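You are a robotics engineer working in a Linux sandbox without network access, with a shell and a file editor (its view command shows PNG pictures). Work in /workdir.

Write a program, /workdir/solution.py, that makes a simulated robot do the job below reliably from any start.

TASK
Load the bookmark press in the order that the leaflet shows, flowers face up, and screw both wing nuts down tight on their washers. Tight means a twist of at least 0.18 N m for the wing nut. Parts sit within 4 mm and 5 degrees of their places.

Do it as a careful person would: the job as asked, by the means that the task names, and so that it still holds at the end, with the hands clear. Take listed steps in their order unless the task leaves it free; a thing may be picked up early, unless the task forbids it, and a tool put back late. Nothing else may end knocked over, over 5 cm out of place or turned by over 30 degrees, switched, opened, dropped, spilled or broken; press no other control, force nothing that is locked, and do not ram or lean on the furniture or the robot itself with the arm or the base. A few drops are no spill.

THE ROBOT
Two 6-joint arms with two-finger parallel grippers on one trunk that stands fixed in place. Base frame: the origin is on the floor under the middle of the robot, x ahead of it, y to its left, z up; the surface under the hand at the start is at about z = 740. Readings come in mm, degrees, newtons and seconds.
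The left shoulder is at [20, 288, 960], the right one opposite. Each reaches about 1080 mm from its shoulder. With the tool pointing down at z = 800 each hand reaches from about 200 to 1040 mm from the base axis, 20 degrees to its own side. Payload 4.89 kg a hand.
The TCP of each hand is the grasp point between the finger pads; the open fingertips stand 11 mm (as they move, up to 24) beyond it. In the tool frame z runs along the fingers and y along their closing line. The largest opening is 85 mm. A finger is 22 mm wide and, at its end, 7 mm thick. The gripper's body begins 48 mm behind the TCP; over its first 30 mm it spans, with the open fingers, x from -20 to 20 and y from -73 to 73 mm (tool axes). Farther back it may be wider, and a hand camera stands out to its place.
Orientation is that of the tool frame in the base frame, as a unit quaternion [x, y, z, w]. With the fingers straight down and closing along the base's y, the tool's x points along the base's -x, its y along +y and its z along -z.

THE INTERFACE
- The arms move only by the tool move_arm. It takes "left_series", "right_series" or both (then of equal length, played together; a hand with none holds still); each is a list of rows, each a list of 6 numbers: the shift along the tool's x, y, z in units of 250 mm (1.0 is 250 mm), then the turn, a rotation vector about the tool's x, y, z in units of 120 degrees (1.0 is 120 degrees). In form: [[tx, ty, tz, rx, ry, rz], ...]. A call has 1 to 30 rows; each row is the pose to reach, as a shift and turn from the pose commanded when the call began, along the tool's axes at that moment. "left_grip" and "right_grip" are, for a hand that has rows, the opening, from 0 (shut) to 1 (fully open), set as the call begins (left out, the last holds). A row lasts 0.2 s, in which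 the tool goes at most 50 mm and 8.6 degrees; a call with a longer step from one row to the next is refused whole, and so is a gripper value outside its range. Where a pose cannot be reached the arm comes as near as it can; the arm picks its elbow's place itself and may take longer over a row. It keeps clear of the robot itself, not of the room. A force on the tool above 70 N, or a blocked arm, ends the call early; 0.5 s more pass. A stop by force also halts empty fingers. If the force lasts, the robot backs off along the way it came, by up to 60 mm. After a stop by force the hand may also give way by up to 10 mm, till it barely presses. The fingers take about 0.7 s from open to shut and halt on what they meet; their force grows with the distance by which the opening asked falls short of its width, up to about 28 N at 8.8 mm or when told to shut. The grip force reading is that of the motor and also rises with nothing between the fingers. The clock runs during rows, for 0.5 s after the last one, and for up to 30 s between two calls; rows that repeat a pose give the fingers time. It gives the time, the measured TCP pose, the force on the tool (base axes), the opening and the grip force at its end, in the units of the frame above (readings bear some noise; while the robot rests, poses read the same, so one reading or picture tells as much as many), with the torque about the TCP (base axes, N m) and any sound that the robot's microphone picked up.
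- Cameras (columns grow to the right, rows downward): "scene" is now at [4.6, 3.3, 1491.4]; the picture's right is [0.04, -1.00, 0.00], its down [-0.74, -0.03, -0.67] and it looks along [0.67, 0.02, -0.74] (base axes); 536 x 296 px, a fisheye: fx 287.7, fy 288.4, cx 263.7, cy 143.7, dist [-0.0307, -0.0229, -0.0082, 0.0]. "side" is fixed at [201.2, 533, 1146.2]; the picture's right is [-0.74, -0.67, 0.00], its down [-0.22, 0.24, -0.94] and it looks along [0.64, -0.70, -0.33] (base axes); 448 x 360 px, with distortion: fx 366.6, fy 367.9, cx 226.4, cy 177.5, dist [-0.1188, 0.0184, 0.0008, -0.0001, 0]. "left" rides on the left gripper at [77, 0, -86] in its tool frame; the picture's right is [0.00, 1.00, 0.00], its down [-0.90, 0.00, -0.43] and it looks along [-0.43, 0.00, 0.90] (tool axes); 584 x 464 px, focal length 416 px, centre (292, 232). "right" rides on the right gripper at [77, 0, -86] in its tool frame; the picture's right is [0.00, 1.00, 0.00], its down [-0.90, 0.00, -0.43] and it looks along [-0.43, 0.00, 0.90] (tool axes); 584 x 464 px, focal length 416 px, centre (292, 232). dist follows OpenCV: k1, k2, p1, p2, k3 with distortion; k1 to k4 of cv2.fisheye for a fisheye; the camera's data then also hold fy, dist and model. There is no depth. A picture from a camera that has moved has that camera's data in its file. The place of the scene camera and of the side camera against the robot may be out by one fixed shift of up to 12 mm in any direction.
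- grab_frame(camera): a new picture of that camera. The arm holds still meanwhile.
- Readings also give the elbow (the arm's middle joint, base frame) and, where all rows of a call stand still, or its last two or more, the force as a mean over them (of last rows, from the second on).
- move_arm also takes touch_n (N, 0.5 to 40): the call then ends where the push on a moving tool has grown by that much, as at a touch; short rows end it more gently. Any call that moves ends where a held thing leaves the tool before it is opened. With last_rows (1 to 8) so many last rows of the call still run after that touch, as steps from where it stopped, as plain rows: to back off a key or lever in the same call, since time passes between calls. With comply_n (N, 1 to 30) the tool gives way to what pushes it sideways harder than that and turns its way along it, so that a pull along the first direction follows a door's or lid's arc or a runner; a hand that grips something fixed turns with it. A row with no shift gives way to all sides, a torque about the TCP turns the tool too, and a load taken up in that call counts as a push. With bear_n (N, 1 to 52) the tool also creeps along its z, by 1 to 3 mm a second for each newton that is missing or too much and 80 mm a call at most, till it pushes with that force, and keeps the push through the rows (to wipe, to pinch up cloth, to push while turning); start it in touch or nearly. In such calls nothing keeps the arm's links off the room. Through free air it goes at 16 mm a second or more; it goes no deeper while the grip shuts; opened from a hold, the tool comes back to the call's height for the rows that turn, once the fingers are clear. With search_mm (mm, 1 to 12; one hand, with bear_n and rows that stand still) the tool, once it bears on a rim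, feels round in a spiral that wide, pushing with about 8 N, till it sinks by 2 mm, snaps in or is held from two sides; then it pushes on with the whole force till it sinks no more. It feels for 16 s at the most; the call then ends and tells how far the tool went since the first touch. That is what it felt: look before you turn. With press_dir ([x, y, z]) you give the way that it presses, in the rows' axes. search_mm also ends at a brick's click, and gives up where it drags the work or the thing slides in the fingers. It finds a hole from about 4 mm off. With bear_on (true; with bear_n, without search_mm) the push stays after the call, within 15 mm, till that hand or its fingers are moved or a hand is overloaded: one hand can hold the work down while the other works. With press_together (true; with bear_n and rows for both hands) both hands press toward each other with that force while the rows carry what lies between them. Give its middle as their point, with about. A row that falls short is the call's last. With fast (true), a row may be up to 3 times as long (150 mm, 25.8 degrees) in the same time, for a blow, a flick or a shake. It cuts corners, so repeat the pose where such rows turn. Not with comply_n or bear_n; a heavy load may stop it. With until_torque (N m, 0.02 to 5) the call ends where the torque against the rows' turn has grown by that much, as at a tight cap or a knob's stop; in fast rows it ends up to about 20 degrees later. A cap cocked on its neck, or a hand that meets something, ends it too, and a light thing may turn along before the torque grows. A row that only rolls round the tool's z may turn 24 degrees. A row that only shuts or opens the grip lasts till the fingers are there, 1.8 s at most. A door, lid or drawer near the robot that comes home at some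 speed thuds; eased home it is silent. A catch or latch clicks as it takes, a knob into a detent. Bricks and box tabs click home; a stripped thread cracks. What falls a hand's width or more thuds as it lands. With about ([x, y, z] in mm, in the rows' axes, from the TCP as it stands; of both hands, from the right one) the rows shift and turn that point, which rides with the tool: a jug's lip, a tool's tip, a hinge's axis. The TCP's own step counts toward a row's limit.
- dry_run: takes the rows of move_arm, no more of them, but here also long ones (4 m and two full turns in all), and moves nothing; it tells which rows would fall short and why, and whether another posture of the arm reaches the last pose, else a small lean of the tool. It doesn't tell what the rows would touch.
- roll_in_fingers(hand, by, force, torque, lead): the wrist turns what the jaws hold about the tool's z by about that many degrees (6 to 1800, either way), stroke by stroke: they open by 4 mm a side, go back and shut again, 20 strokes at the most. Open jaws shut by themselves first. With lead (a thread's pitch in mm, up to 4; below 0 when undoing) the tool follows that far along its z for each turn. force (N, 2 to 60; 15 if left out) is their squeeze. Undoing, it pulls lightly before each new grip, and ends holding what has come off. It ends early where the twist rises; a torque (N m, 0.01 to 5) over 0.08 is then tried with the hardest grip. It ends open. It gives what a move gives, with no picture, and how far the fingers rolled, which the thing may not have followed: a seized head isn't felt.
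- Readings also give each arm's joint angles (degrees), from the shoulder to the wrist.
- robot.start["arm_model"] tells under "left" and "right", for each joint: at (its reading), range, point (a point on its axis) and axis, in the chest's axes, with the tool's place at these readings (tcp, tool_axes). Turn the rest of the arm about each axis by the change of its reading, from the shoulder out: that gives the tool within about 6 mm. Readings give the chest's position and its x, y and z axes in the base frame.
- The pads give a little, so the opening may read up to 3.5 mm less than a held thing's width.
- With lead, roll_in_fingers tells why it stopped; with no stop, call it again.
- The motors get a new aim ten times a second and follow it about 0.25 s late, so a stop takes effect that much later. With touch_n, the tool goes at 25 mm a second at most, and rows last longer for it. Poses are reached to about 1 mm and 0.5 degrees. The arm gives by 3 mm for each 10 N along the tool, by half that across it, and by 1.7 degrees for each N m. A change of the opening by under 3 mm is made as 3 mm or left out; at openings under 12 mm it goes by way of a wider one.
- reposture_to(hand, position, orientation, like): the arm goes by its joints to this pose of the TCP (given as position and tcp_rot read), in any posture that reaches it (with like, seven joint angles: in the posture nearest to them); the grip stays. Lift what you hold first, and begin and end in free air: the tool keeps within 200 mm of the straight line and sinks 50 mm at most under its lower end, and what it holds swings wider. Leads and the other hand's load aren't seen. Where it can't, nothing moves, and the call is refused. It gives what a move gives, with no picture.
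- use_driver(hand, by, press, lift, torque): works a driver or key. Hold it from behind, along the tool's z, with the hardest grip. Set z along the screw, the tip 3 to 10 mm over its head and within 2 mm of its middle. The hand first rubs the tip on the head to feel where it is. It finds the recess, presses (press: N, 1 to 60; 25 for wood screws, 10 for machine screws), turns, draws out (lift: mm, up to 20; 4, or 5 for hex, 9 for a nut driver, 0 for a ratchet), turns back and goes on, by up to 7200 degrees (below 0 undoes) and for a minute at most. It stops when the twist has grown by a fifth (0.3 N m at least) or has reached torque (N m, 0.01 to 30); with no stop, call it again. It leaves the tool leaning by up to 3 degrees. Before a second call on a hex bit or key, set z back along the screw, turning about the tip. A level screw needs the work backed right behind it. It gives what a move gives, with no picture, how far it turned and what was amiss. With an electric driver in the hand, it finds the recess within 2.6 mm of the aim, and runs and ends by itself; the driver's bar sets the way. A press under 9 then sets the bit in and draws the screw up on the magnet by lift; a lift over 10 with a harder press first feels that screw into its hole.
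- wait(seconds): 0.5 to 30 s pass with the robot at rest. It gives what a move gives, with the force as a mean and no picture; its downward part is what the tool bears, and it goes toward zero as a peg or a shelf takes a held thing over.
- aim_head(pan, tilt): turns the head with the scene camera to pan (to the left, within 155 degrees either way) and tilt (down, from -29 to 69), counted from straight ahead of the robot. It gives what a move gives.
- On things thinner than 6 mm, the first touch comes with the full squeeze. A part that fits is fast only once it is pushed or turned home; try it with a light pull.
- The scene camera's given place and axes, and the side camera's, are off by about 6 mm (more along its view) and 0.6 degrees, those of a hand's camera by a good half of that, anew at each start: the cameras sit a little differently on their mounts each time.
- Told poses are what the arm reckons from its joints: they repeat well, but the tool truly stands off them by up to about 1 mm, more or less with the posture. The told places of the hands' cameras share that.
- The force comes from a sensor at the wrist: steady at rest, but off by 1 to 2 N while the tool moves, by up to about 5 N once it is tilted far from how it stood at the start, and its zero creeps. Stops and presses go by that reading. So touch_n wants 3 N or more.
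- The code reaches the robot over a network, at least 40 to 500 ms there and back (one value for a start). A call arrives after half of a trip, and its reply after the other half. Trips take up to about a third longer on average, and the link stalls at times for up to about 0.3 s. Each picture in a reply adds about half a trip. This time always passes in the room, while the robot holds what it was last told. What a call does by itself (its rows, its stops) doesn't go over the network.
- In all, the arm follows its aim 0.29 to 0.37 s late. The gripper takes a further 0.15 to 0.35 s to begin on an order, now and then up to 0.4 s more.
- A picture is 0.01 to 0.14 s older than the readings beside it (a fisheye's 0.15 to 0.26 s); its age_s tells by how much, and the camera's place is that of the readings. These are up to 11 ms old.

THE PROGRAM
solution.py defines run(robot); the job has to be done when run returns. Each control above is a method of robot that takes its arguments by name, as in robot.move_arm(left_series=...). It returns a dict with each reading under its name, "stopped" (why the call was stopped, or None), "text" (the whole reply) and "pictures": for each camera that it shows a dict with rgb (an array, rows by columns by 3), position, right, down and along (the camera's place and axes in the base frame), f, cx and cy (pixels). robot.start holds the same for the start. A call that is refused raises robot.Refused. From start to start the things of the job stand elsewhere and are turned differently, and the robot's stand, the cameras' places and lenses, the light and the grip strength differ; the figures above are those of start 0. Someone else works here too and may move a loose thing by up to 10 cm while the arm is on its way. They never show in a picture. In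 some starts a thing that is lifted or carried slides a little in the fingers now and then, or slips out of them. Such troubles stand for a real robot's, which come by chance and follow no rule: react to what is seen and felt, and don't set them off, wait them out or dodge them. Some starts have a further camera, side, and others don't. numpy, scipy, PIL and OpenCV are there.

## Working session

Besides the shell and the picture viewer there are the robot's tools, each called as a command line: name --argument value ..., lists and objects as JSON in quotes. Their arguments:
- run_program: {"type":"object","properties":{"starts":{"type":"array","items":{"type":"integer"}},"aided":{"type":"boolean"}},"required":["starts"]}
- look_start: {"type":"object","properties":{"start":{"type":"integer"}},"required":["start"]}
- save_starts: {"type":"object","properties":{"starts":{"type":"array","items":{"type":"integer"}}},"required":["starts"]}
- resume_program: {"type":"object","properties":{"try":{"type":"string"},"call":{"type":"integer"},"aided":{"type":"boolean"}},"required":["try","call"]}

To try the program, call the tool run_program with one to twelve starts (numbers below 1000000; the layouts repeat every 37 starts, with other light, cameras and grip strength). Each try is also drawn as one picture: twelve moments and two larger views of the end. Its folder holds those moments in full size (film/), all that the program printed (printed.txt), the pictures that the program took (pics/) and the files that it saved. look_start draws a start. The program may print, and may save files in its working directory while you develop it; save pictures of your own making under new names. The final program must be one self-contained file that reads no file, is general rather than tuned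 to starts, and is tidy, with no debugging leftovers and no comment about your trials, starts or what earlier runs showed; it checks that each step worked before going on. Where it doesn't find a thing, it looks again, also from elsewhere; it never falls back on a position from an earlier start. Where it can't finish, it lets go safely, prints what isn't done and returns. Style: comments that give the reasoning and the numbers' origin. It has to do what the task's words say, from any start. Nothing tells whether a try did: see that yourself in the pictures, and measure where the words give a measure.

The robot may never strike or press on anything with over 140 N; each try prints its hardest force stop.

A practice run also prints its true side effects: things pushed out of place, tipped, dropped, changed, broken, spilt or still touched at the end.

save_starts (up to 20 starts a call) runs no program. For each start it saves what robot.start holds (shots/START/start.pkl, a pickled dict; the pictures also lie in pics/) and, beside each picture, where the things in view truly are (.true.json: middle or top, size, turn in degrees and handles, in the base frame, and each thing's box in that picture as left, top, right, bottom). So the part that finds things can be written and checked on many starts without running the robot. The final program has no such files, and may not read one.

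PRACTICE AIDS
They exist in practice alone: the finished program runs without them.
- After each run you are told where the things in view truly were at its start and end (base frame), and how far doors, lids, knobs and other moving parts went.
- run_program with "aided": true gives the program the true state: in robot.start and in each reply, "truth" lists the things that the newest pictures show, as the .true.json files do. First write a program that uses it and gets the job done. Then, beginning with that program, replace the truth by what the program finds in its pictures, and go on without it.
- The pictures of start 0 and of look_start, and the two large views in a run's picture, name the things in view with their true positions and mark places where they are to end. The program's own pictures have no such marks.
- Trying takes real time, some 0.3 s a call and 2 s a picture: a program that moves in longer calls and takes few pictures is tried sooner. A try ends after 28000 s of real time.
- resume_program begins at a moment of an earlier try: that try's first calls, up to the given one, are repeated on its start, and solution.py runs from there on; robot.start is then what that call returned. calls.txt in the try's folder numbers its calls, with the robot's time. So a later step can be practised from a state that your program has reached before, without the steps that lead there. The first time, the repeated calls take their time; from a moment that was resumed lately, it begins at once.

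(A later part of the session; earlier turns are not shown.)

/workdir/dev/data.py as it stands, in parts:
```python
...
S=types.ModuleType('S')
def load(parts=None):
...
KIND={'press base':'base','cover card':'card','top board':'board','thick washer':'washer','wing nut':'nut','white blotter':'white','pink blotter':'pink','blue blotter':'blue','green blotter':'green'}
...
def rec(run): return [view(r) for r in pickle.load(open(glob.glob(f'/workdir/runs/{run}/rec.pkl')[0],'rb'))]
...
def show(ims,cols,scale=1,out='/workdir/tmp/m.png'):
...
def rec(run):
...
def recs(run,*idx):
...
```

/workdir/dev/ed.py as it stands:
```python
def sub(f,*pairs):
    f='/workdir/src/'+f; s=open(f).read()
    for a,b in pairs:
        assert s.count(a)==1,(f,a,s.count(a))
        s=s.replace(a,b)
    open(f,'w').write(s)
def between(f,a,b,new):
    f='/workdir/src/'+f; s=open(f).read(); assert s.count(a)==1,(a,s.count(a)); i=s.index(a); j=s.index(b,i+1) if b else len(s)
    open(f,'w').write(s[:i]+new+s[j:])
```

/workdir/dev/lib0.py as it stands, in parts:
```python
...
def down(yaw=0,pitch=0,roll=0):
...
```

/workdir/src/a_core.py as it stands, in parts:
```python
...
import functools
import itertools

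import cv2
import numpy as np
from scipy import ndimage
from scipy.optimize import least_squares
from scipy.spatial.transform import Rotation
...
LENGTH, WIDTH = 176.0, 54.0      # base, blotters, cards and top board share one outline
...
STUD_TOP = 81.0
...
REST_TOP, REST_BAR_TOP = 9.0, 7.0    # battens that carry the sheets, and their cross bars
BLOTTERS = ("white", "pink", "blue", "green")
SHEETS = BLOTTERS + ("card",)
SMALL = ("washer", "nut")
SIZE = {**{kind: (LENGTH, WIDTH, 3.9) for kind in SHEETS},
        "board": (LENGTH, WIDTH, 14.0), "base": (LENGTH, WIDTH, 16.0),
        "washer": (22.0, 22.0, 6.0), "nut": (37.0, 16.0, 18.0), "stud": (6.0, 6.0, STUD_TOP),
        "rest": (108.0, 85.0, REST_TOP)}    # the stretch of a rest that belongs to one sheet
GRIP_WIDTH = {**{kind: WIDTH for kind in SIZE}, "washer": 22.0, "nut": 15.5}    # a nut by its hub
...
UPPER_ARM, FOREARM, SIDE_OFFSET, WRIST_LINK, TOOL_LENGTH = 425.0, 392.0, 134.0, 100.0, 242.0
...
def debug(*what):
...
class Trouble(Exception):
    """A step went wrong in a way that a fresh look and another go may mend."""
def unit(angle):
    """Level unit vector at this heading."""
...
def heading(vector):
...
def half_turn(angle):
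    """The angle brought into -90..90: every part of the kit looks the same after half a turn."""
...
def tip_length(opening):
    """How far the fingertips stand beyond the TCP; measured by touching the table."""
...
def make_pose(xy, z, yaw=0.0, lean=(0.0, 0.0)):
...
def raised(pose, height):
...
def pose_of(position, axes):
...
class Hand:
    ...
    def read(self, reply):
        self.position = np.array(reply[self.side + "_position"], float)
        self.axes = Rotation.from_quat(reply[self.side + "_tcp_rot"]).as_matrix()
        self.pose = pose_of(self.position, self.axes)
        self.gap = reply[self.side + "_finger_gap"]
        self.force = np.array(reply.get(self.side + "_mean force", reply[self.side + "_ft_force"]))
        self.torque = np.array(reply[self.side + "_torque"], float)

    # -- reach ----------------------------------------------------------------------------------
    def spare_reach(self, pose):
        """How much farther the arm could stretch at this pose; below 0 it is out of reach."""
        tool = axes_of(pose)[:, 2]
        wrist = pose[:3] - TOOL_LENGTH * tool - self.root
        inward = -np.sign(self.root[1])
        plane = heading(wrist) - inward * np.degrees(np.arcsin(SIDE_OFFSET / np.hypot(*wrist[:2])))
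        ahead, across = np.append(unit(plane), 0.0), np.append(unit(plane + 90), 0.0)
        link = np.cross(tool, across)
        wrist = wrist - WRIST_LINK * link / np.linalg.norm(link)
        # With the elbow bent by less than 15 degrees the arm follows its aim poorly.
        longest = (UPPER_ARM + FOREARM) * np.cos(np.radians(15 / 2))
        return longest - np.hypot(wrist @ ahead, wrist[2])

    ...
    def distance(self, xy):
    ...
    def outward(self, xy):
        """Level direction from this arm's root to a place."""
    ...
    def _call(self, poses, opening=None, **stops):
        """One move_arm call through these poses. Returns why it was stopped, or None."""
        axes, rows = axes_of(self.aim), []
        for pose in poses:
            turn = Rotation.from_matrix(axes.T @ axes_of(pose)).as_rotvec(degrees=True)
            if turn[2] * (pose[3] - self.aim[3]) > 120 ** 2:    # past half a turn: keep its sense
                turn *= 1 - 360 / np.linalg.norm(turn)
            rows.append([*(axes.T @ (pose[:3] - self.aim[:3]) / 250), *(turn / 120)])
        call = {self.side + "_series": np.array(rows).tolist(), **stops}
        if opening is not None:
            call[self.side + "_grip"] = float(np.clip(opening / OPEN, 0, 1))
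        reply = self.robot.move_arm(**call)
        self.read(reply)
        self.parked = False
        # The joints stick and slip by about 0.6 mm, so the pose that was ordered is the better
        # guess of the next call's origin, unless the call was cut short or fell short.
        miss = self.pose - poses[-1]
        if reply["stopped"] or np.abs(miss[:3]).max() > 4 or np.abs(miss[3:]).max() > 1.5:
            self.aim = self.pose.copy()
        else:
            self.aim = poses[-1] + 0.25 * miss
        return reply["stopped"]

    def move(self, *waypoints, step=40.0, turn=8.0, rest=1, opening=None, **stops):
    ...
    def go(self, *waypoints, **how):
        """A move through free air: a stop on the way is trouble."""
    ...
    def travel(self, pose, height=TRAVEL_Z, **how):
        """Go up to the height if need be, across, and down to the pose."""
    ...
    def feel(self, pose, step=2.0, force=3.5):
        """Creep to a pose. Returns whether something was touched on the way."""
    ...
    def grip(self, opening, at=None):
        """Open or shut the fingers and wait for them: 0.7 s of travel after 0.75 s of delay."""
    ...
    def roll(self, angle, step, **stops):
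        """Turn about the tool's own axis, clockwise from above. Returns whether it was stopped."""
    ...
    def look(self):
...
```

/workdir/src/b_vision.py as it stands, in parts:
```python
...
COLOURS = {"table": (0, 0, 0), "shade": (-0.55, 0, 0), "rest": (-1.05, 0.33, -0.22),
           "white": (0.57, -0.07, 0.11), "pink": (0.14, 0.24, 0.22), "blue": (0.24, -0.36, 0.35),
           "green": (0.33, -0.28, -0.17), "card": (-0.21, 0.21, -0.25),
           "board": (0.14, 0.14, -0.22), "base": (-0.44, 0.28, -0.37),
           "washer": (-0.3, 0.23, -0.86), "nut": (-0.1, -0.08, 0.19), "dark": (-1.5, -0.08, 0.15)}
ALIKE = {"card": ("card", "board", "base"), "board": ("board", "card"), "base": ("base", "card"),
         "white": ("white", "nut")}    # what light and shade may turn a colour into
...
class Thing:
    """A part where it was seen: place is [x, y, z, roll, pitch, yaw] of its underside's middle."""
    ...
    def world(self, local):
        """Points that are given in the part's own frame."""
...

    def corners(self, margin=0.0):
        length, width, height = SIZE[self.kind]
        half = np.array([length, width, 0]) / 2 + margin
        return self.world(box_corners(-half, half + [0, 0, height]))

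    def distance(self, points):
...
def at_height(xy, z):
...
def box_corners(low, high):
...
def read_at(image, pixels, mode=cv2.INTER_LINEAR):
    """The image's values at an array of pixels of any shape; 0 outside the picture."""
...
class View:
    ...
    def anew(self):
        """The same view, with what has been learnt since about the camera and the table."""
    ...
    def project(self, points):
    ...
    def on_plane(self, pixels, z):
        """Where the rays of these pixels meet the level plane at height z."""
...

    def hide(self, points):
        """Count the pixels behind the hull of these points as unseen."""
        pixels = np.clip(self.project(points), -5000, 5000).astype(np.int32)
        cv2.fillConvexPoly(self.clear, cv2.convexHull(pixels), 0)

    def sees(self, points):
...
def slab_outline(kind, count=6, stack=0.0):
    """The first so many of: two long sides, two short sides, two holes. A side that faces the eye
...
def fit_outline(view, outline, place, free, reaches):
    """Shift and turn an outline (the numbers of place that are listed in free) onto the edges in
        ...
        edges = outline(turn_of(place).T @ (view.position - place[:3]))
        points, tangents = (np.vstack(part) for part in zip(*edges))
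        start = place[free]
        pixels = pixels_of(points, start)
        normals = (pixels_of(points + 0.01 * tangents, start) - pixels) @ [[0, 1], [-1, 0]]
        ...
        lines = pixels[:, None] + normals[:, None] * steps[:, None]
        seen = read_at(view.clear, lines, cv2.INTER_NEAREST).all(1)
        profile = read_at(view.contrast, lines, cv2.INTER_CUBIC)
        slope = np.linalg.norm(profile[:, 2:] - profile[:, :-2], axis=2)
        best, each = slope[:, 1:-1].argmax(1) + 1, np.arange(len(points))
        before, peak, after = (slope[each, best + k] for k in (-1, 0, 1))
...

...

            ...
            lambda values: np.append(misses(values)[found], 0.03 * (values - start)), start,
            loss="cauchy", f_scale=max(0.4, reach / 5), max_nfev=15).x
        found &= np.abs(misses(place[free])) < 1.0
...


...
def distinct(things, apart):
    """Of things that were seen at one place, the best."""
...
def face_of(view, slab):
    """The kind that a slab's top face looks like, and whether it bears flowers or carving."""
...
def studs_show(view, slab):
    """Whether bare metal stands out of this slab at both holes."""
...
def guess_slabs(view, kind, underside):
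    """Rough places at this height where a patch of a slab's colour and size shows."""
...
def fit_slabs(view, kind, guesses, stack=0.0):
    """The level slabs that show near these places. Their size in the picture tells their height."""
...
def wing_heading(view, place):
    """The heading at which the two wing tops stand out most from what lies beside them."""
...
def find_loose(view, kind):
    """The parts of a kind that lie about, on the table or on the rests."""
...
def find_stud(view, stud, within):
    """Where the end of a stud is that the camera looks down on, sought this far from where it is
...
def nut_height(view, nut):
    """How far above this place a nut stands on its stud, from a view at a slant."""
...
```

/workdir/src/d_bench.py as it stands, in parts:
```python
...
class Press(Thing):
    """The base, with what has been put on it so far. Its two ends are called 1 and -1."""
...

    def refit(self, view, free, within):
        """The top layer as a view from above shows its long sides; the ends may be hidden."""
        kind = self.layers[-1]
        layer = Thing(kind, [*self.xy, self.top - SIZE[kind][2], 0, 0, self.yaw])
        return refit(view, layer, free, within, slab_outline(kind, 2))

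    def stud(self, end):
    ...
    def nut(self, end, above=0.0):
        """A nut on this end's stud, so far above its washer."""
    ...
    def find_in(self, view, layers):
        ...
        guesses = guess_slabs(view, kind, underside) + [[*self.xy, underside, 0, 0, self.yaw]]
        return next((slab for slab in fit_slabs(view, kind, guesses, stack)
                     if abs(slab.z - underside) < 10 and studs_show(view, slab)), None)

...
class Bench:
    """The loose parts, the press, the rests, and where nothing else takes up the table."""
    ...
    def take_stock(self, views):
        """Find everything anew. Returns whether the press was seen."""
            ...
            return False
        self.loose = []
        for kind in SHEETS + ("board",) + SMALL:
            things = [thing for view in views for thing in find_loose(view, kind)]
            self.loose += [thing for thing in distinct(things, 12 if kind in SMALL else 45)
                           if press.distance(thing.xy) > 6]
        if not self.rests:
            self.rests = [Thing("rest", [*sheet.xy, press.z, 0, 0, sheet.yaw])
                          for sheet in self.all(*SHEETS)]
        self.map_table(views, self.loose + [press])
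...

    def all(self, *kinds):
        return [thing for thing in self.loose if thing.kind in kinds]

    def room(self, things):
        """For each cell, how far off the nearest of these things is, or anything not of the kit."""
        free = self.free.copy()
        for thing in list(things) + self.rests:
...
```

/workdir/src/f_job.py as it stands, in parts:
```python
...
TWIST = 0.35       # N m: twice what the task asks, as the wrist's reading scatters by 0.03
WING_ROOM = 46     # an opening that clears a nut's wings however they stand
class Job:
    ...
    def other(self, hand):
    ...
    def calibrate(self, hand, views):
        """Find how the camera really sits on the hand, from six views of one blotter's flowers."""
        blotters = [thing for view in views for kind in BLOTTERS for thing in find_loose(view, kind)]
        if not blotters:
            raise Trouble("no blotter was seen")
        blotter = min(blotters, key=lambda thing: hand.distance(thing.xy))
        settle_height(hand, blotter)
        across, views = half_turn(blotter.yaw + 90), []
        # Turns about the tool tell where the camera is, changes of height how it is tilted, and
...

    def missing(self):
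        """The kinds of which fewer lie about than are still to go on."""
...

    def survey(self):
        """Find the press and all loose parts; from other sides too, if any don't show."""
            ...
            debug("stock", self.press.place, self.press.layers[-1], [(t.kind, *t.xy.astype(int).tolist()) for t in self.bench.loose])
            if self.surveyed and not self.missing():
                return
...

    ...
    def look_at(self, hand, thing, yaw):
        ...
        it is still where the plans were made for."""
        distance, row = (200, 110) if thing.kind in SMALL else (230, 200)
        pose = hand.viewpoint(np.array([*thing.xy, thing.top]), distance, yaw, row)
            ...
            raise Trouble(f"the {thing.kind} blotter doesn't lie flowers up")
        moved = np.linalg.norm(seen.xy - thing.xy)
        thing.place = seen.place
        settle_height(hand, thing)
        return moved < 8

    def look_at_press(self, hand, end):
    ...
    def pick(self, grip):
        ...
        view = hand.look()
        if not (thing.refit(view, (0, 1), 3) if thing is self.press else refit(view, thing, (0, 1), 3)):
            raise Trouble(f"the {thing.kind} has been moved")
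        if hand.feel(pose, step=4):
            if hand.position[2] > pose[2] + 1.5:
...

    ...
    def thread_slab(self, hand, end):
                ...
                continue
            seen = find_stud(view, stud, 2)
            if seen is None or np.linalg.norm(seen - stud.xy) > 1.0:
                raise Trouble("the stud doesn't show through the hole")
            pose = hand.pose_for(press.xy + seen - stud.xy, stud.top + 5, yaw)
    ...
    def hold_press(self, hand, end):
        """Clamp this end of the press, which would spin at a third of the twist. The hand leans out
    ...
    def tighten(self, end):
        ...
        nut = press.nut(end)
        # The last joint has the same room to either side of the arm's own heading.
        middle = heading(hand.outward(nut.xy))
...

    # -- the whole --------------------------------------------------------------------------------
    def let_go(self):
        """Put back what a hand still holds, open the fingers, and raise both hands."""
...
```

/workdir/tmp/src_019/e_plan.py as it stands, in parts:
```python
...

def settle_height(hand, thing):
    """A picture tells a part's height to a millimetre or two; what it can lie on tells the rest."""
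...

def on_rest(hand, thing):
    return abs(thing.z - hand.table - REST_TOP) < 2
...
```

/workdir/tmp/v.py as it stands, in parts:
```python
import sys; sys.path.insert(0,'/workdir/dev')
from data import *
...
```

View /workdir/tmp/m.png

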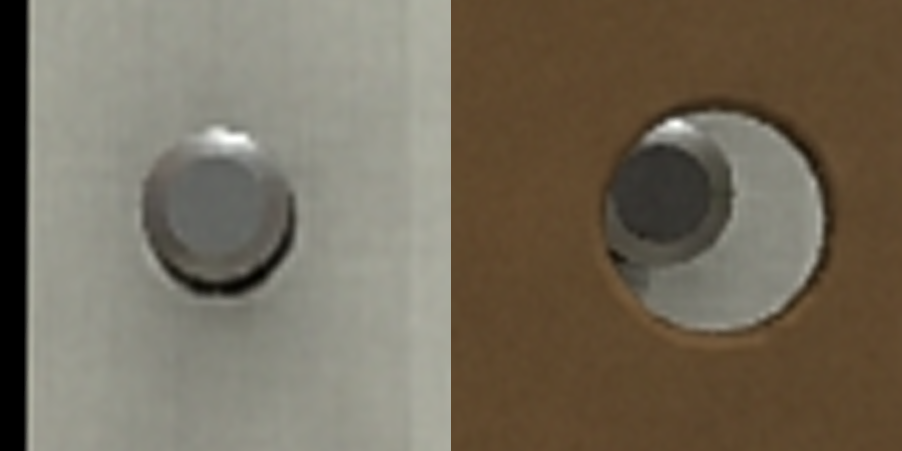

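```bash
cd /workdir; cp -r src tmp/src_021; cat > tmp/e.py <<'E'
import sys; sys.path.insert(0,'/workdir/dev')
from ed import *
sub('a_core.py',
('''        self.pose = pose_of(self.position, self.axes)
        self.gap''','''        self.pose = pose_of(self.position, self.axes)
        self.pose[3] += 360 * round((self.facing(self.position) - self.pose[3]) / 360)
        self.gap'''),
('''    def spare_reach(self, pose):
''','''    def facing(self, xy):
        """The heading of the arm's plane with the wrist over this place. The last joint turns the
        tool by up to 175 degrees to either side of it."""
        aside = np.degrees(np.arcsin(SIDE_OFFSET / self.distance(xy)))
        return heading(self.outward(xy)) + np.sign(self.root[1]) * aside

    def spare_reach(self, pose):
'''),
('''        wrist = pose[:3] - TOOL_LENGTH * tool - self.root
        inward = -np.sign(self.root[1])
        plane = heading(wrist) - inward * np.degrees(np.arcsin(SIDE_OFFSET / np.hypot(*wrist[:2])))
''','''        wrist = pose[:3] - TOOL_LENGTH * tool
        plane = self.facing(wrist)
'''),
('''        wrist = wrist - WRIST_LINK * link / np.linalg.norm(link)
''','''        wrist = wrist - WRIST_LINK * link / np.linalg.norm(link) - self.root
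'''),
('''        miss = self.pose - poses[-1]
        if reply["stopped"] or np.abs(miss[:3]).max() > 4 or np.abs(miss[3:]).max() > 1.5:
            self.aim = self.pose.copy()
        else:
            self.aim = poses[-1] + 0.25 * miss
        return reply["stopped"]
''','''        miss = self.pose - poses[-1]
        short = np.abs(miss[:3]).max() > 4 or np.abs(miss[3:]).max() > 1.5
        self.aim = self.pose.copy() if reply["stopped"] or short else poses[-1] + 0.25 * miss
        if short and "out of reach" in reply["text"]:
            raise Trouble(f"the {self.side} arm fell short of its pose")
        return reply["stopped"]
'''))
sub('b_vision.py',
('''    def corners(self, margin=0.0):
        length, width, height = SIZE[self.kind]
        half = np.array([length, width, 0]) / 2 + margin
        return self.world(box_corners(-half, half + [0, 0, height]))
''','''    def corners(self):
        half = np.array([*SIZE[self.kind][:2], 0]) / 2
        return self.world(box_corners(-half, half + [0, 0, self.top - self.z]))
'''),
('''        seen = read_at(view.clear, lines, cv2.INTER_NEAREST).all(1)
        profile = read_at(view.contrast, lines, cv2.INTER_CUBIC)
        slope = np.linalg.norm(profile[:, 2:] - profile[:, :-2], axis=2)
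''','''        clear = ndimage.minimum_filter1d(read_at(view.clear, lines, cv2.INTER_NEAREST), 9) > 0
        seen = clear[:, len(steps) // 2]
        profile = read_at(view.contrast, lines, cv2.INTER_CUBIC)
        slope = np.linalg.norm(profile[:, 2:] - profile[:, :-2], axis=2) * clear[:, 1:-1]
'''),
('''    def hide(self, points):''','''    def lay(self, thing, z):
        """Slide a part along its line of sight to the height at which it is known to lie."""
        thing.place[:3] = self.on_plane(self.project(thing.place[:3]), z)
        return thing

    def hide(self, points):'''))
sub('d_bench.py',
('''        return refit(view, layer, free, within, slab_outline(kind, 2))
''','''        layer = refit(view, layer, free, within, slab_outline(kind, 2))
        if layer:
            layer.place[:2] -= unit(self.yaw) * (unit(self.yaw) @ (layer.xy - self.xy))
        return layer

    def hide_in(self, view):
        """Leave out of a view what the press and the parts on its studs cover."""
        view.hide(self.corners())
        for end, parts in self.fittings.items():
            if parts:
                view.hide(self.nut(end).world(box_corners((-16, -16, -6), (16, 16, 24))))
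'''),
('''        return next((slab for slab in fit_slabs(view, kind, guesses, stack)
''','''        return next((view.lay(slab, underside) for slab in fit_slabs(view, kind, guesses, stack)
'''),
('''        self.loose = []
        for kind in SHEETS + ("board",) + SMALL:
            things = [thing for view in views for thing in find_loose(view, kind)]
            self.loose += [thing for thing in distinct(things, 12 if kind in SMALL else 45)
                           if press.distance(thing.xy) > 6]
''','''        self.loose = []
        for view in views:
            press.hide_in(view)
        for kind, count in press.wants().items():
            things = [thing for view in views for thing in find_loose(view, kind)
                      if press.distance(thing.xy) > 6]
            self.loose += distinct(things, 12 if kind in SMALL else 45)[:count]
'''),
('''    def refit(self, view, free, within):
''','''    def wants(self):
        """How many parts of each kind are still to go on."""
        kit = Counter(BLOTTERS + ("card",) * 4 + ("board",) + SMALL * 2)
        return kit - Counter(self.layers + self.fittings[1] + self.fittings[-1])

    def refit(self, view, free, within):
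'''),
('''    def all(self, *kinds):
        return [thing for thing in self.loose if thing.kind in kinds]
''','''    def all(self, *kinds):
        return [thing for thing in self.loose if thing.kind in kinds]

    def missing(self):
        return self.press.wants() - Counter(thing.kind for thing in self.loose)
'''))
sub('a_core.py',('import itertools\n','import itertools\nfrom collections import Counter\n'))
between('e_plan.py','def settle_height','def on_rest','')
between('f_job.py','    def missing(self):','    def survey(self):','')
sub('f_job.py',
('not self.missing()','not self.bench.missing()'),
('''        blotters = [thing for view in views for kind in BLOTTERS for thing in find_loose(view, kind)]
        if not blotters:
            raise Trouble("no blotter was seen")
        blotter = min(blotters, key=lambda thing: hand.distance(thing.xy))
        settle_height(hand, blotter)
''','''        sheets = [thing for view in views for kind in SHEETS for thing in find_loose(view, kind)]
        # The blotter's height has to be known: one that is level with the others is on its rest.
        blotters = [sheet for sheet in sheets if sheet.kind in BLOTTERS
                    and abs(sheet.z - np.median([other.z for other in sheets])) < 4]
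        if not blotters:
            raise Trouble("no blotter was seen")
        blotter = min(blotters, key=lambda thing: hand.distance(thing.xy))
        blotter.place[2] = hand.table + REST_TOP
'''),
('else (230, 200)','else (230, 220)'),
('''        moved = np.linalg.norm(seen.xy - thing.xy)
        thing.place = seen.place
        settle_height(hand, thing)
''','''        moved = np.linalg.norm(seen.xy - thing.xy)
        # A picture tells a part's height to 2 or 3 mm; what it can lie on tells the rest.
        supports = hand.table + np.array([0, REST_TOP] if thing.kind in SHEETS else [0])
        thing.place = view.lay(seen, supports[np.abs(supports - seen.z).argmin()]).place
'''),
('''        if not (thing.refit(view, (0, 1), 3) if thing is self.press else refit(view, thing, (0, 1), 3)):
            raise Trouble(f"the {thing.kind} has been moved")
''','''        if thing is self.press:
            there = thing.refit(view, (0, 1), 3)
        else:
            self.press.hide_in(view)
            hidden = thing.kind in SMALL and view.sees(thing.corners()).mean() < 0.5
            there = hidden or refit(view, thing, (0, 1), 3)
        if not there:
            raise Trouble(f"the {thing.kind} has been moved")
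'''),
('''            seen = find_stud(view, stud, 2)
            if seen is None or np.linalg.norm(seen - stud.xy) > 1.0:
''','''            # The arm's own error changes by up to 1.5 mm between the two looks at this stud.
            seen = find_stud(view, stud, 2.4)
            if seen is None or np.linalg.norm(seen - stud.xy) > 2.0:
'''))
between('f_job.py','        # The last joint has the same room','    # -- the whole ---','''        middle = hand.facing(nut.xy)
        wings = wing_heading(view, press.nut(end, 4).place)[0]
        # The pads are long enough to hold the hub from this one height all its way down.
        pose = make_pose(nut.xy, nut.z + 2.5 + tip_length(GRIP_WIDTH["nut"]),
                         middle + 45 + half_turn(wings - middle - 45))
        hand.travel(raised(pose, 45), opening=WING_ROOM)
        self.hold_press(self.other(hand), -end)
        if hand.feel(pose, step=4):
            raise Trouble("the fingers met something beside the nut")
        # The thread's pitch is 1 mm and the nut takes it 7 mm above the washer: 14 half turns.
        for stroke in range(20):
            # A light push in the first stroke, in case the thread hasn't taken yet.
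            if self.turn_nut(hand, pose, middle - 90, {} if stroke else {"bear_n": 4}):
                break
            hand.roll(-180, 24)
            pose[3] = hand.aim[3]
        else:
            raise Trouble("the nut doesn't come tight")
        height = nut_height(hand.look(), nut)
        debug("seated", height)
        if height > 2.5:
            raise Trouble("the nut has jammed above its washer")
        press.fittings[end].append("tight")
        self.let_go()

    def turn_nut(self, hand, pose, last_yaw, push):
        """One stroke: grip, turn as far as this yaw, let go. Returns whether the nut is tight."""
        zero, twist = hand.torque[2], 0.0
        if hand.grip(0, pose) < 10:
            raise Trouble("the nut wasn't gripped")
        # A turning wrist reads up to 0.12 N m off, so a stop only says when to look closer.
        while (twist < TWIST and hand.aim[3] > last_yaw + 1
               and hand.roll(hand.aim[3] - last_yaw, 12, until_torque=0.2, **push)):
            # At rest the reading is true. The hub slips in the pads until the wings bear on them;
            # from there the twist rises by 0.1 N m a degree.
            for _ in range(6):
                if (twist := hand.torque[2] - zero) >= TWIST:
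                    break
                hand.roll(2.0 if twist < TWIST / 2 else 1.2, 3)
                debug("twist", hand.pose[3], hand.torque[2] - zero)
        debug("stroke", twist, hand.gap, hand.pose, hand.force, hand.torque)
        hand.grip(WING_ROOM)
        return twist >= TWIST

''')
E
python tmp/e.py; grep -n "settle_height\|corners(" src/*.py; cat dev/t13.py dev/t14.py | head -70
```

```text
src/b_vision.py:37:    def corners(self):
src/b_vision.py:39:        return self.world(box_corners(-half, half + [0, 0, self.top - self.z]))
src/b_vision.py:71:def box_corners(low, high):
src/b_vision.py:101:        pad = box_corners((-12, half - 1, tip - 40), (12, half + 8.5, tip + 1))
src/b_vision.py:102:        link = box_corners((-16, half + 1, tip - 62), (16, half + 22, tip - 30))
src/b_vision.py:103:        knuckle = box_corners((-20, half + 5, tip - 75), (20, half + 45, tip - 55))
src/b_vision.py:182:        corners = self.on_plane(box_corners((0, 0), (columns, rows)), z)[:, :2]
src/d_bench.py:32:        view.hide(self.corners())
src/d_bench.py:35:                view.hide(self.nut(end).world(box_corners((-16, -16, -6), (16, 16, 24))))
src/f_job.py:172:            hidden = thing.kind in SMALL and view.sees(thing.corners()).mean() < 0.5
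src/f_job.py:224:        slid = np.linalg.norm(thing.corners() - before.corners(), axis=1).max()
from lay import *
for s in range(37):
    job=setup(s); b=job.bench; H=job.hands
    out=[]
    for slab in b.all('board','card'):
        hand=S.nearest(H,slab); d=hand.distance(slab.xy)
        if d<hand.span+6 or (slab.kind=='card' and d<950): continue
        yaw=S.half_turn(slab.yaw+90); tips=745 if slab.kind=='board' else 748.3
        res=[]
        for up in (25,0):
          for lean in range(0,61,2):
            beyond=27+7+(slab.top-tips)*np.tan(np.radians(lean))
            pose=S.edge_pose(slab.xy+beyond*S.unit(yaw),tips,yaw,lean,40)
            if hand.spare_reach(S.raised(pose,up))>=0: break
          pts=pose[:3]+S.skin(40)@S.axes_of(pose).T
          res.append((lean,int(pts[:,2][pts[:,0]<pose[0]-40].min()-740)))
        out.append(f"{slab.kind} {slab.xy.astype(int)} yaw {yaw:.0f} out {S.heading(hand.outward(slab.xy)):.0f} d {d:.0f} {res}")
    print(s,' | '.join(out))
from data import *
S.debug=lambda *a: print('   ',*a)
for run in ('019_start1','019_start4','019_start11','016_start0'):
    R=pickle.load(open(f'/workdir/runs/{run}/rec.pkl','rb'))
    idx=[i for i,r in enumerate(R) if r['load'] and r['load'][0]=='washer']
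    for v in recs(run,*idx):
        t=S.Thing(*v.rec['load']); S.refit(v,t,(0,1),7,S.held_washer_outline)
v=recs('016_start0',idx[0])[0]
for d in (-6,-4,-2,2,4,6):
    t=S.Thing(*v.rec['load']); t.place[:2]+=d*S.unit(S.heading(v.tool_axes[:,0])); print(d); S.refit(v,t,(0,1),7,S.held_washer_outline)
for run,ii in (('019_start1',(22,128,139,151,160)),('019_start11',(105,124))):
  for v in recs(run,*ii):
    pl,layers,f=v.rec['press']; p=S.Press(); p.place=pl.copy(); p.place[2]=v.table; p.layers=layers
    top=p.refit(v,(0,1,2,5),7); p.seen_at(top.xy,top.yaw,v.table)
    end=min((1,-1),key=lambda e:np.linalg.norm(p.stud(e).xy-v.position[:2]))
    print(S.find_hub(v,p.nut(end,4)) if 'nut' in f[end] else S.find_stud(v,p.stud(end),6))
```

```bash
cd /workdir; cat > tmp/e.py <<'E'
import sys; sys.path.insert(0,'/workdir/dev')
from ed import *
sub('f_job.py',('''                if (twist := hand.torque[2] - zero) >= TWIST:
                    break
                hand.roll(2.0 if twist < TWIST / 2 else 1.2, 3)
                debug("twist", hand.pose[3], hand.torque[2] - zero)
''','''                hand.roll(2.0 if hand.torque[2] - zero < TWIST / 2 else 1.2, 3)
                debug("twist", hand.pose[3], hand.torque[2] - zero)
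                if (twist := hand.torque[2] - zero) >= TWIST:
                    break
'''))
E
python tmp/e.py
cat > dev/reg.py <<'E'
# regression of the finders on recorded, aided runs: reg.py look|stock|hold|press RUN...
from data import *
S.debug=lambda *a: None
def true(v): return [(KIND[t['name']],np.array(t['centre']),t.get('yaw')) for t in (v.truth or []) if t['name'] in KIND]
def press_of(v):
    p=S.Press(); p.place=v.rec['press'][0].copy(); p.layers=list(v.rec['press'][1]); p.fittings={k:list(x) for k,x in v.rec['press'][2].items()}; return p
mode=sys.argv[1]
for run in sys.argv[2:]:
    R=pickle.load(open(f'/workdir/runs/{run}/rec.pkl','rb'))
    def V(i):
        r=R[i]
        if r['pic']['rgb'].ndim<3: r['pic']['rgb']=cv2.imdecode(r['pic']['rgb'],-1)
        return view(r)
    if mode=='look':
        E=[]
        for i,r in enumerate(R):
            if r['name']!='look_at' or not r['truth']: continue
            v=V(i); T=true(v)
            k,c,y=min(T,key=lambda t:np.linalg.norm(v.project(t[1])-[292,110 if t[0] in S.SMALL else 205]))
            if k=='base': continue
            f=[t for t in S.find_loose(v,k) if np.linalg.norm(t.xy-c[:2])<10]
            if not f: print(run,i,k,'MISSED'); continue
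            z=f[0].z; t=v.lay(f[0],v.table+(9 if k in S.SHEETS else 0)); E.append([*(t.xy-c[:2]),z-t.z])
        print(run,len(E),'mean',np.mean(E,0),'max',np.abs(E).max(0))
    if mode=='stock':
        i=0;n=0
        idx=[i for i,r in enumerate(R) if r['name']=='look_around']
        for j in range(0,min(len(idx)-7,48),8):
            vs=[V(i) for i in idx[j:j+8]]
            for v in vs:
                last=[r for r in R if r['side']==v.hand.side][-1]; v.hand.table=last['table']; v.hand.mount_error=last['mount']; v.anew()
            b=S.Bench(); b.press=press_of(vs[0])
            ok=b.take_stock(vs); T=[t for v in vs for t in true(v)]
            if not T: continue
            err=lambda t:min(np.linalg.norm(t.xy-c[:2]) for k,c,y in T if k==t.kind)
            print(run,idx[j],ok,b.press.layers[-1],'press err %.1f'%err(b.press),'missing',dict(b.missing()),'worst',max([(round(err(t),1),t.kind) for t in b.loose],default=None))
    if mode=='hold':
        E=[]
        for i,r in enumerate(R):
            if not r['load']: continue
            v=V(i); t=S.Thing(*r['load'])
            f=S.refit(v,t,{"washer": (0, 1), "nut": (0, 1, 5)}.get(t.kind, (0, 1, 2, 4, 5)),7,S.held_washer_outline if t.kind=='washer' else None)
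            if f is None: print(run,i,t.kind,'MISSED')
            else: E.append(f.place-t.place)
        if E: print(run,len(E),'mean',np.mean(E,0),'max',np.abs(E).max(0))
    if mode=='press':
        E=[]
        for i,r in enumerate(R):
            if r['name']!='look_at_press': continue
            v=V(i); p=press_of(v); p.place[2]=v.table; top=p.refit(v,(0,1,2,5),7)
            if top is None: print(run,i,'MISSED')
            else: E.append([*(top.xy-p.xy),top.top-p.top])
        if E: print(run,len(E),'mean',np.mean(E,0),'max',np.abs(E).max(0))
E
cd dev; RUNS="019_start1 019_start4 019_start11 021_start1 021_start7 021_start22 021_start35"; (python reg.py look $RUNS; python reg.py hold $RUNS;  python reg.py press $RUNS ) > ../tmp/o1 2>&1 & python reg.py stock $RUNS > ../tmp/o2 2>&1; wait; cat ../tmp/o1 ../tmp/o2 | cut -c1-200
```

```text
019_start1 19 mean [-0.03  0.24  0.16] max [0.66 0.71 0.87]
019_start4 19 mean [-0.04 -0.11  0.35] max [0.94 0.66 1.27]
019_start11 19 mean [ 0.05 -0.32  0.07] max [0.83 0.93 0.91]
021_start1 15 mean [-0.22  0.35  0.15] max [0.62 0.92 0.8 ]
021_start7 21 mean [-0.74  0.12  0.17] max [1.32 0.8  1.28]
021_start22 80 board MISSED
021_start22 18 mean [0.   0.13 0.5 ] max [0.48 0.74 1.11]
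021_start35 21 mean [-0.53 -0.03  0.1 ] max [1.44 0.76 0.83]
019_start1 27 mean [ 0.05  0.11 -0.    0.    0.06 -0.08] max [0.27 0.93 0.66 0.   0.4  0.81]
019_start4 23 mean [-0.05  0.03 -0.02  0.   -0.04 -0.08] max [0.43 0.6  0.58 0.   0.49 0.67]
019_start11 24 mean [-0.03 -0.06 -0.    0.    0.03  0.05] max [0.31 0.46 0.39 0.   0.27 0.58]
021_start1 23 mean [ 0.01  0.12 -0.1   0.    0.02  0.01] max [1.01 0.82 0.42 0.   0.38 0.13]
021_start7 20 mean [-0.1   0.07 -0.1   0.   -0.04 -0.02] max [0.4  0.6  0.76 0.   0.3  0.41]
021_start22 22 mean [-0.03 -0.02  0.04  0.    0.02 -0.01] max [0.28 0.69 0.6  0.   0.39 0.67]
021_start35 23 mean [ 0.04  0.09 -0.06  0.   -0.04 -0.01] max [0.18 0.76 0.45 0.   0.25 0.13]
019_start1 30 mean [0.4  0.   1.38] max [1.44 0.06 2.52]
019_start4 20 mean [-0.18  0.    1.11] max [1.15 0.02 2.39]
019_start11 21 mean [-0.15  0.    0.92] max [1.19 0.01 2.18]
021_start1 18 mean [-0.12 -0.    0.94] max [1.16 0.02 1.88]
021_start7 20 mean [-0.24  0.    0.7 ] max [4.8  0.05 1.76]
021_start22 21 mean [-0.17  0.03  1.25] max [1.28 0.22 2.27]
021_start35 19 mean [-0.12  0.01  0.77] max [1.16 0.12 1.65]
019_start1 0 True base press err 0.8 missing {} worst (np.float64(1.7), 'washer')
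019_start1 23 True base press err 0.8 missing {} worst (np.float64(2.0), 'card')
019_start1 33 True base press err 0.7 missing {} worst (np.float64(1.4), 'board')
019_start1 96 True board press err 1.2 missing {} worst (np.float64(1.1), 'washer')
019_start1 107 True board press err 1.3 missing {} worst (np.float64(0.8), 'washer')
019_start1 129 True board press err 1.0 missing {} worst (np.float64(1.1), 'nut')
019_start4 0 True base press err 1.3 missing {} worst (np.float64(1.4), 'washer')
019_start4 79 True board press err 0.5 missing {} worst (np.float64(1.4), 'washer')
019_start11 0 True base press err 0.7 missing {} worst (np.float64(1.1), 'blue')
019_start11 71 False card press err 0.6 missing {'board': 1, 'washer': 2, 'nut': 2} worst None
019_start11 79 True card press err 0.5 missing {} worst (np.float64(4.1), 'board')
019_start11 106 False board press err 0.7 missing {'nut': 1} worst None
019_start11 114 True board press err 1.0 missing {} worst (np.float64(1.3), 'nut')
019_start11 125 False board press err 5.7 missing {'nut': 1} worst None
021_start1 0 True base press err 1.1 missing {} worst (np.float64(1.6), 'board')
021_start7 0 True base press err 0.7 missing {} worst (np.float64(1.3), 'board')
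021_start7 26 True base press err 0.5 missing {} worst (np.float64(1.8), 'washer')
021_start7 47 False white press err 0.6 missing {'pink': 1, 'blue': 1, 'green': 1, 'card': 4, 'board': 1, 'washer': 2, 'nut': 2} worst None
021_start7 55 True white press err 1.0 missing {} worst (np.float64(1.5), 'green')
021_start7 112 False board press err 0.7 missing {'washer': 1, 'nut': 2} worst None
021_start7 120 True board press err 1.3 missing {} worst (np.float64(0.4), 'nut')
021_start22 0 True base press err 0.4 missing {} worst (np.float64(0.7), 'pink')
021_start22 59 True card press err 0.8 missing {} worst (np.float64(0.8), 'washer')
021_start22 81 True card press err 1.5 missing {} worst (np.float64(0.8), 'washer')
021_start22 116 True board press err 0.7 missing {} worst None
021_start22 124 True board press err 1.1 missing {} worst None
021_start22 132 True board press err 0.9 missing {} worst None
021_start35 0 True base press err 0.3 missing {} worst (np.float64(2.0), 'washer')
021_start35 23 True base press err 0.5 missing {} worst (np.float64(2.5), 'washer')
```

```bash
cd /workdir; cat > tmp/v.py <<'E'
import sys; sys.path.insert(0,'/workdir/dev')
from data import *
v=recs('021_start22',80)[0];k='board'
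guess=S.guess_slabs(v,k,v.table)[0]; per_mm=v.focal/np.linalg.norm(guess[:3]-v.position); p=guess
for r in (6*per_mm,3*per_mm,3,2):
    p,seen,found=S.fit_outline(v,S.slab_outline(k,4),p,(0,1,2,5),(r,)); print(r,p,seen,found)
vs=recs('021_start7',*range(47,55))
for v in vs:
    layers=v.rec['press'][1]; *lower,kind=layers; stack=sum(S.SIZE[l][2] for l in lower); u=v.table+stack; pl=v.rec['press'][0]
    g=[*pl[:2],u,0,0,pl[5]]; per_mm=v.focal/np.linalg.norm(g[:3]-v.position)
    p,seen,found=S.fit_outline(v,S.slab_outline(kind,4,stack),g,(0,1,2,5),(6*per_mm,3*per_mm,3,2)); t=S.Thing(kind,p)
    print(p,seen,found,S.face_of(v,t),S.studs_show(v,t))
show([v.rgb for v in vs],4,0.7)
E
python tmp/v.py
```

```text
10.22193912894356 [ 959.97 -127.44  741.48    0.      0.     78.86] [1. 1. 1. 1.] [1. 1. 1. 1.]
5.11096956447178 [ 959.99 -127.39  741.44    0.      0.     78.87] [1. 1. 1. 1.] [1. 1. 1. 1.]
3 [ 960.   -127.37  741.43    0.      0.     78.87] [1. 1. 1. 1.] [1. 1. 1. 1.]
2 [ 959.84 -127.35  742.85    0.      0.     78.87] [1. 1. 1. 1.] [1. 1. 0. 1.]
[ 713.18 -201.55  754.71    0.      0.     90.23] [1. 1. 1. 1.] [1.  0.  1.  0.9] ('white', np.True_) True
[ 708.65 -199.54  756.2     0.      0.     90.3 ] [0. 0. 0. 0.] [0. 0. 0. 0.] (None, False) False
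[ 708.65 -199.54  756.2     0.      0.     90.3 ] [0. 0. 0. 0.] [0. 0. 0. 0.] (None, False) False
[ 709.86 -200.68  757.42    0.      0.     90.09] [0.   0.02 1.   0.  ] [0. 1. 1. 0.] (None, False) False
[ 711.58 -200.61  754.64    0.      0.     90.13] [1. 1. 1. 1.] [1.   0.   1.   0.95] ('white', np.True_) True
[ 708.65 -199.54  754.8     0.      0.     90.3 ] [0. 0. 0. 0.] [0. 0. 0. 0.] (None, False) False
[ 708.65 -199.54  754.8     0.      0.     90.3 ] [0. 0. 0. 0.] [0. 0. 0. 0.] (None, False) False
[ 715.83 -184.66  734.42    0.      0.     90.12] [0.64 0.66 0.   1.  ] [1. 1. 0. 1.] ('white', np.True_) False
```

View /workdir/tmp/m.png

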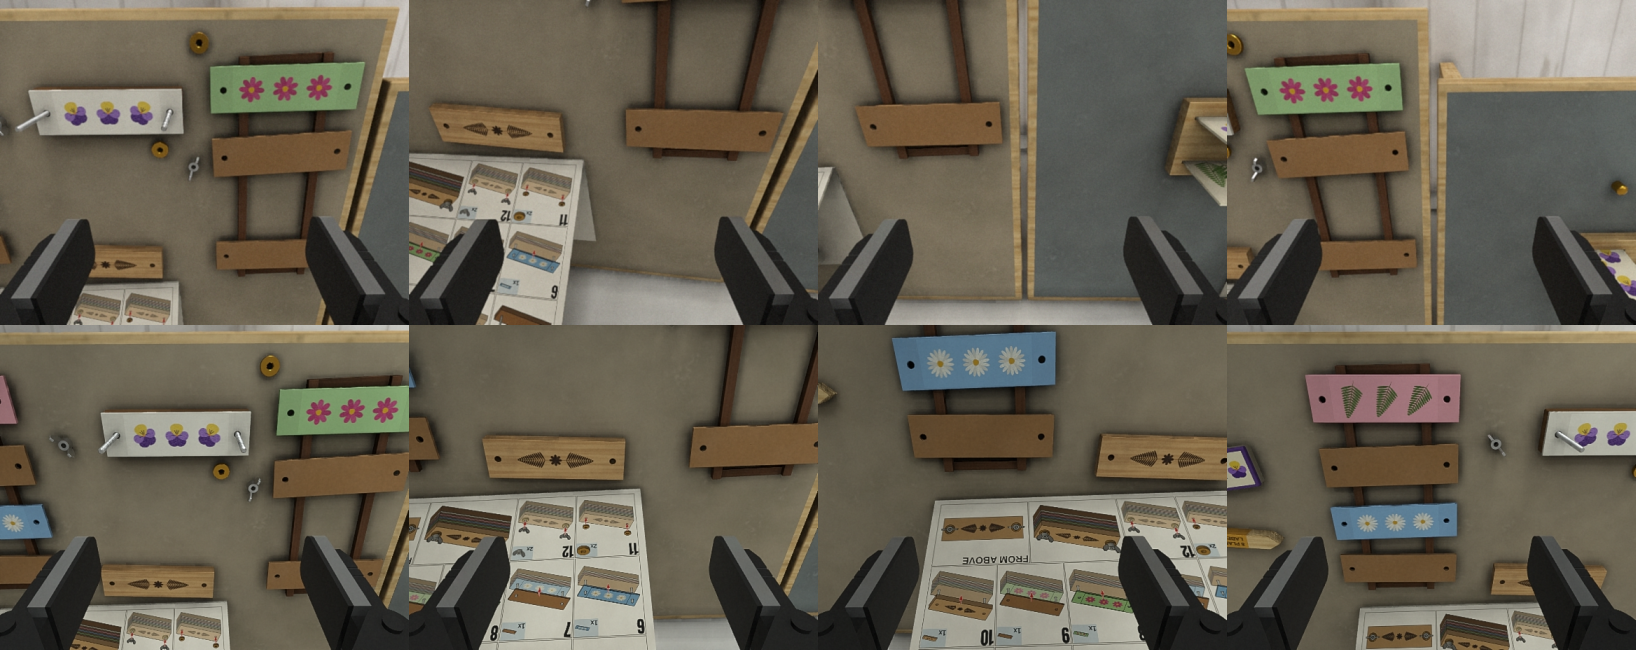

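```bash
cd /workdir; cat > tmp/e.py <<'E'
import sys; sys.path.insert(0,'/workdir/dev')
from ed import *
sub('b_vision.py',('f_scale=max(0.4, reach / 5)','f_scale=max(0.7, reach / 5)'))
sub('d_bench.py',('''        return next((view.lay(slab, underside) for slab in fit_slabs(view, kind, guesses, stack)
''','''        # On the sides that face the camera, the plainest edge is the layer's or the whole stack's.
        return next((view.lay(slab, underside) for below in (stack, 0)
                     for slab in fit_slabs(view, kind, guesses, below)
'''))
E
python tmp/e.py; cd dev; RUNS="019_start1 019_start4 019_start11 021_start1 021_start7 021_start22 021_start35"; (python reg.py look $RUNS; python reg.py hold $RUNS;  python reg.py press $RUNS ) > ../tmp/o1 2>&1 & python reg.py stock 019_start11 021_start7 021_start22 > ../tmp/o2 2>&1; wait; cat ../tmp/o1 ../tmp/o2 | cut -c1-150
```

```text
019_start1 19 mean [-0.05  0.23  0.16] max [0.57 0.66 0.88]
019_start4 19 mean [-0.06 -0.12  0.35] max [0.94 0.67 1.32]
019_start11 19 mean [ 0.03 -0.32  0.07] max [0.83 0.93 0.82]
021_start1 15 mean [-0.23  0.35  0.15] max [0.62 0.93 0.8 ]
021_start7 21 mean [-0.76  0.13  0.17] max [1.32 0.8  1.29]
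021_start22 19 mean [-0.01  0.17  0.52] max [0.45 0.92 1.14]
021_start35 21 mean [-0.51 -0.03  0.1 ] max [1.44 0.71 0.84]
019_start1 27 mean [ 0.05  0.11 -0.01  0.    0.04 -0.07] max [0.26 0.98 0.67 0.   0.39 0.73]
019_start4 23 mean [-0.05  0.01 -0.02  0.   -0.04 -0.07] max [0.43 0.61 0.55 0.   0.5  0.66]
019_start11 24 mean [-0.03 -0.07 -0.    0.    0.02  0.05] max [0.34 0.43 0.4  0.   0.24 0.57]
021_start1 23 mean [ 0.01  0.12 -0.11  0.    0.01 -0.01] max [1.02 0.83 0.41 0.   0.37 0.22]
021_start7 20 mean [-0.1   0.07 -0.1   0.   -0.04 -0.02] max [0.4  0.63 0.77 0.   0.31 0.41]
021_start22 22 mean [-0.02 -0.01  0.04  0.    0.02 -0.01] max [0.27 0.66 0.61 0.   0.39 0.64]
021_start35 23 mean [ 0.04  0.11 -0.06  0.   -0.04 -0.03] max [0.19 0.64 0.42 0.   0.25 0.14]
019_start1 30 mean [0.4  0.   1.35] max [1.46 0.05 2.53]
019_start4 20 mean [-0.18  0.    1.1 ] max [1.14 0.02 2.39]
019_start11 21 mean [-0.15  0.    0.91] max [1.19 0.01 2.17]
021_start1 18 mean [-0.11 -0.    0.91] max [1.15 0.02 1.81]
021_start7 20 mean [-0.23  0.    0.7 ] max [4.79 0.05 1.78]
021_start22 21 mean [-0.17  0.03  1.23] max [1.28 0.22 2.26]
021_start35 19 mean [-0.12  0.01  0.76] max [1.16 0.12 1.65]
019_start11 0 True base press err 0.7 missing {} worst (np.float64(1.0), 'board')
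019_start11 71 True card press err 0.7 missing {} worst (np.float64(1.0), 'nut')
019_start11 79 True card press err 0.6 missing {} worst (np.float64(4.2), 'board')
019_start11 106 True board press err 0.8 missing {} worst (np.float64(0.2), 'nut')
019_start11 114 True board press err 1.1 missing {} worst (np.float64(1.4), 'nut')
019_start11 125 True board press err 0.8 missing {} worst (np.float64(0.6), 'nut')
021_start7 0 True base press err 0.7 missing {} worst (np.float64(1.3), 'board')
021_start7 26 True base press err 0.5 missing {} worst (np.float64(2.0), 'washer')
021_start7 47 True white press err 0.9 missing {} worst (np.float64(1.7), 'washer')
021_start7 55 True white press err 1.0 missing {} worst (np.float64(1.4), 'green')
021_start7 112 True board press err 1.7 missing {} worst (np.float64(0.7), 'nut')
021_start7 120 True board press err 1.3 missing {} worst (np.float64(0.8), 'nut')
021_start22 0 True base press err 0.4 missing {} worst (np.float64(0.7), 'washer')
021_start22 59 True card press err 1.4 missing {} worst (np.float64(0.9), 'washer')
021_start22 81 True card press err 1.5 missing {} worst (np.float64(0.8), 'washer')
021_start22 116 True board press err 0.7 missing {} worst None
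021_start22 124 True board press err 1.2 missing {} worst None
021_start22 132 True board press err 0.9 missing {} worst None
```

```bash
cd /workdir; cat > src/c_fallen.py <<'E'


def find_fallen_slab(views, lost, others):
    """The slab that was lost here, at whatever slant it has come to lie; None if it doesn't show.
    Its colour has to show inside its outline and not outside, in all views at once."""
    names = [list(COLOURS).index(name) for name in ALIKE.get(lost.kind, [lost.kind])]
    evidence = []
    for view in views:
        for other in others:
            if other.kind in ALIKE.get(lost.kind, ()):
                view.hide(other.corners())
        image = np.where(np.isin(view.labels, names), 1, -1) * view.clear
        evidence.append(cv2.GaussianBlur(image.astype(np.float32), (0, 0), 1))
    points, weights = [], []
    for beyond in (-8, -4, -1.3, 1.3, 4, 8):
        x, y = LENGTH / 2 + beyond, WIDTH / 2 + beyond
        points += [(along, side * y) for along in np.linspace(-78, 78, 7) for side in (1, -1)]
        points += [(end * x, across) for across in np.linspace(-18, 18, 4) for end in (1, -1)]
        weights += [-np.sign(beyond)] * 22
    points = at_height(points, SIZE[lost.kind][2] / 2)

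    def misfit(places):
        turns = Rotation.from_euler("xyz", places[3:].T, degrees=True).as_matrix()
        world = points @ turns.transpose(0, 2, 1) + places[:3].T[:, None]
        return -np.mean([read_at(image, view.project(world)) * weights
                         for image, view in zip(evidence, views)], (0, 2))

    table = views[0].table
    bounds = [*(lost.xy[:, None] + [-100, 100]), (table, table + STUD_TOP + 2), (-60, 60), (-40, 40),
              (lost.yaw - 90, lost.yaw + 90)]
    best = differential_evolution(misfit, bounds, "rand1bin", maxiter=200, popsize=40, tol=0,
                                  mutation=(0.3, 0.8), recombination=0.9, seed=0, polish=False,
                                  updating="deferred", vectorized=True)
    debug("fallen", best.x, best.fun)
    return Thing(lost.kind, best.x) if best.fun < -0.5 else None
E
sed -i 's/^from scipy.optimize import least_squares/from scipy.optimize import differential_evolution, least_squares/' src/a_core.py
cat > tmp/v.py <<'E'
import sys,time; sys.path.insert(0,'/workdir/dev')
from data import *
import scipy; print(scipy.__version__)
R=pickle.load(open('/workdir/runs/019_start18/rec.pkl','rb'))
print([(i,r['name'],r['side']) for i,r in enumerate(R)][20:42])
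vs=recs('019_start18',24,27,28,32,36)
print([(t['centre'],t['yaw'],t.get('tilt')) for t in vs[0].truth if 'white' in t['name']])
t0=time.time(); f=S.find_fallen_slab(vs,S.Thing('white',[730,20,830,0,0,-80]),[]); print(time.time()-t0)
ims=[]
for v in vs:
    im=v.rgb.copy(); c=v.project(f.corners())[[1,3,7,5]]; cv2.polylines(im,[np.int32(c*16)],True,(255,0,0),1,cv2.LINE_AA,4); ims.append(im)
show(ims,3)
E
python tmp/v.py
```

```text
1.16.1
[(20, 'study_leaflet', 'right'), (21, 'look_at_press', 'left'), (22, 'look_at', 'left'), (23, 'pick', 'left'), (24, 'look_around', 'left'), (25, 'look_around', 'left'), (26, 'look_around', 'left'), (27, 'look_around', 'left'), (28, 'look_around', 'right'), (29, 'look_around', 'right'), (30, 'look_around', 'right'), (31, 'look_around', 'right'), (32, 'look_around', 'left'), (33, 'look_around', 'left'), (34, 'look_around', 'left'), (35, 'look_around', 'left'), (36, 'look_around', 'right'), (37, 'look_around', 'right'), (38, 'look_around', 'right'), (39, 'look_around', 'right'), (40, 'look_around', 'left'), (41, 'look_around', 'left')]
[([713.0, -3.0, 757.0], -90.0, 3)]Traceback (most recent call last):
    return self._mapfunc(func, iterable)
           ~~~~~~~~~~~~~^^^^^^^^^^^^^^^^
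    return np.atleast_1d(func(x.T))
                         ~~~~^^^^^
    return self.f(x, *self.args)
           ~~~~~~^^^^^^^^^^^^^^^
TypeError: find_fallen_slab.<locals>.misfit() takes 1 positional argument but 9 were given

The above exception was the direct cause of the following exception:

Traceback (most recent call last):
TypeError: The map-like callable must be of the form f(func, iterable)

The above exception was the direct cause of the following exception:

Traceback (most recent call last):
  File "/workdir/tmp/v.py", line 8, in <module>
    t0=time.time(); f=S.find_fallen_slab(vs,S.Thing('white',[730,20,830,0,0,-80]),[]); print(time.time()-t0)
                      ~~~~~~~~~~~~~~~~~~^^^^^^^^^^^^^^^^^^^^^^^^^^^^^^^^^^^^^^^^^^^^^
  File "/workdir/src/c_fallen.py", line 31, in find_fallen_slab
    best = differential_evolution(misfit, bounds, "rand1bin", maxiter=200, popsize=40, tol=0,
RuntimeError: The map-like callable must be of the form f(func, iterable), returning a sequence of numbers the same length as 'iterable'
```

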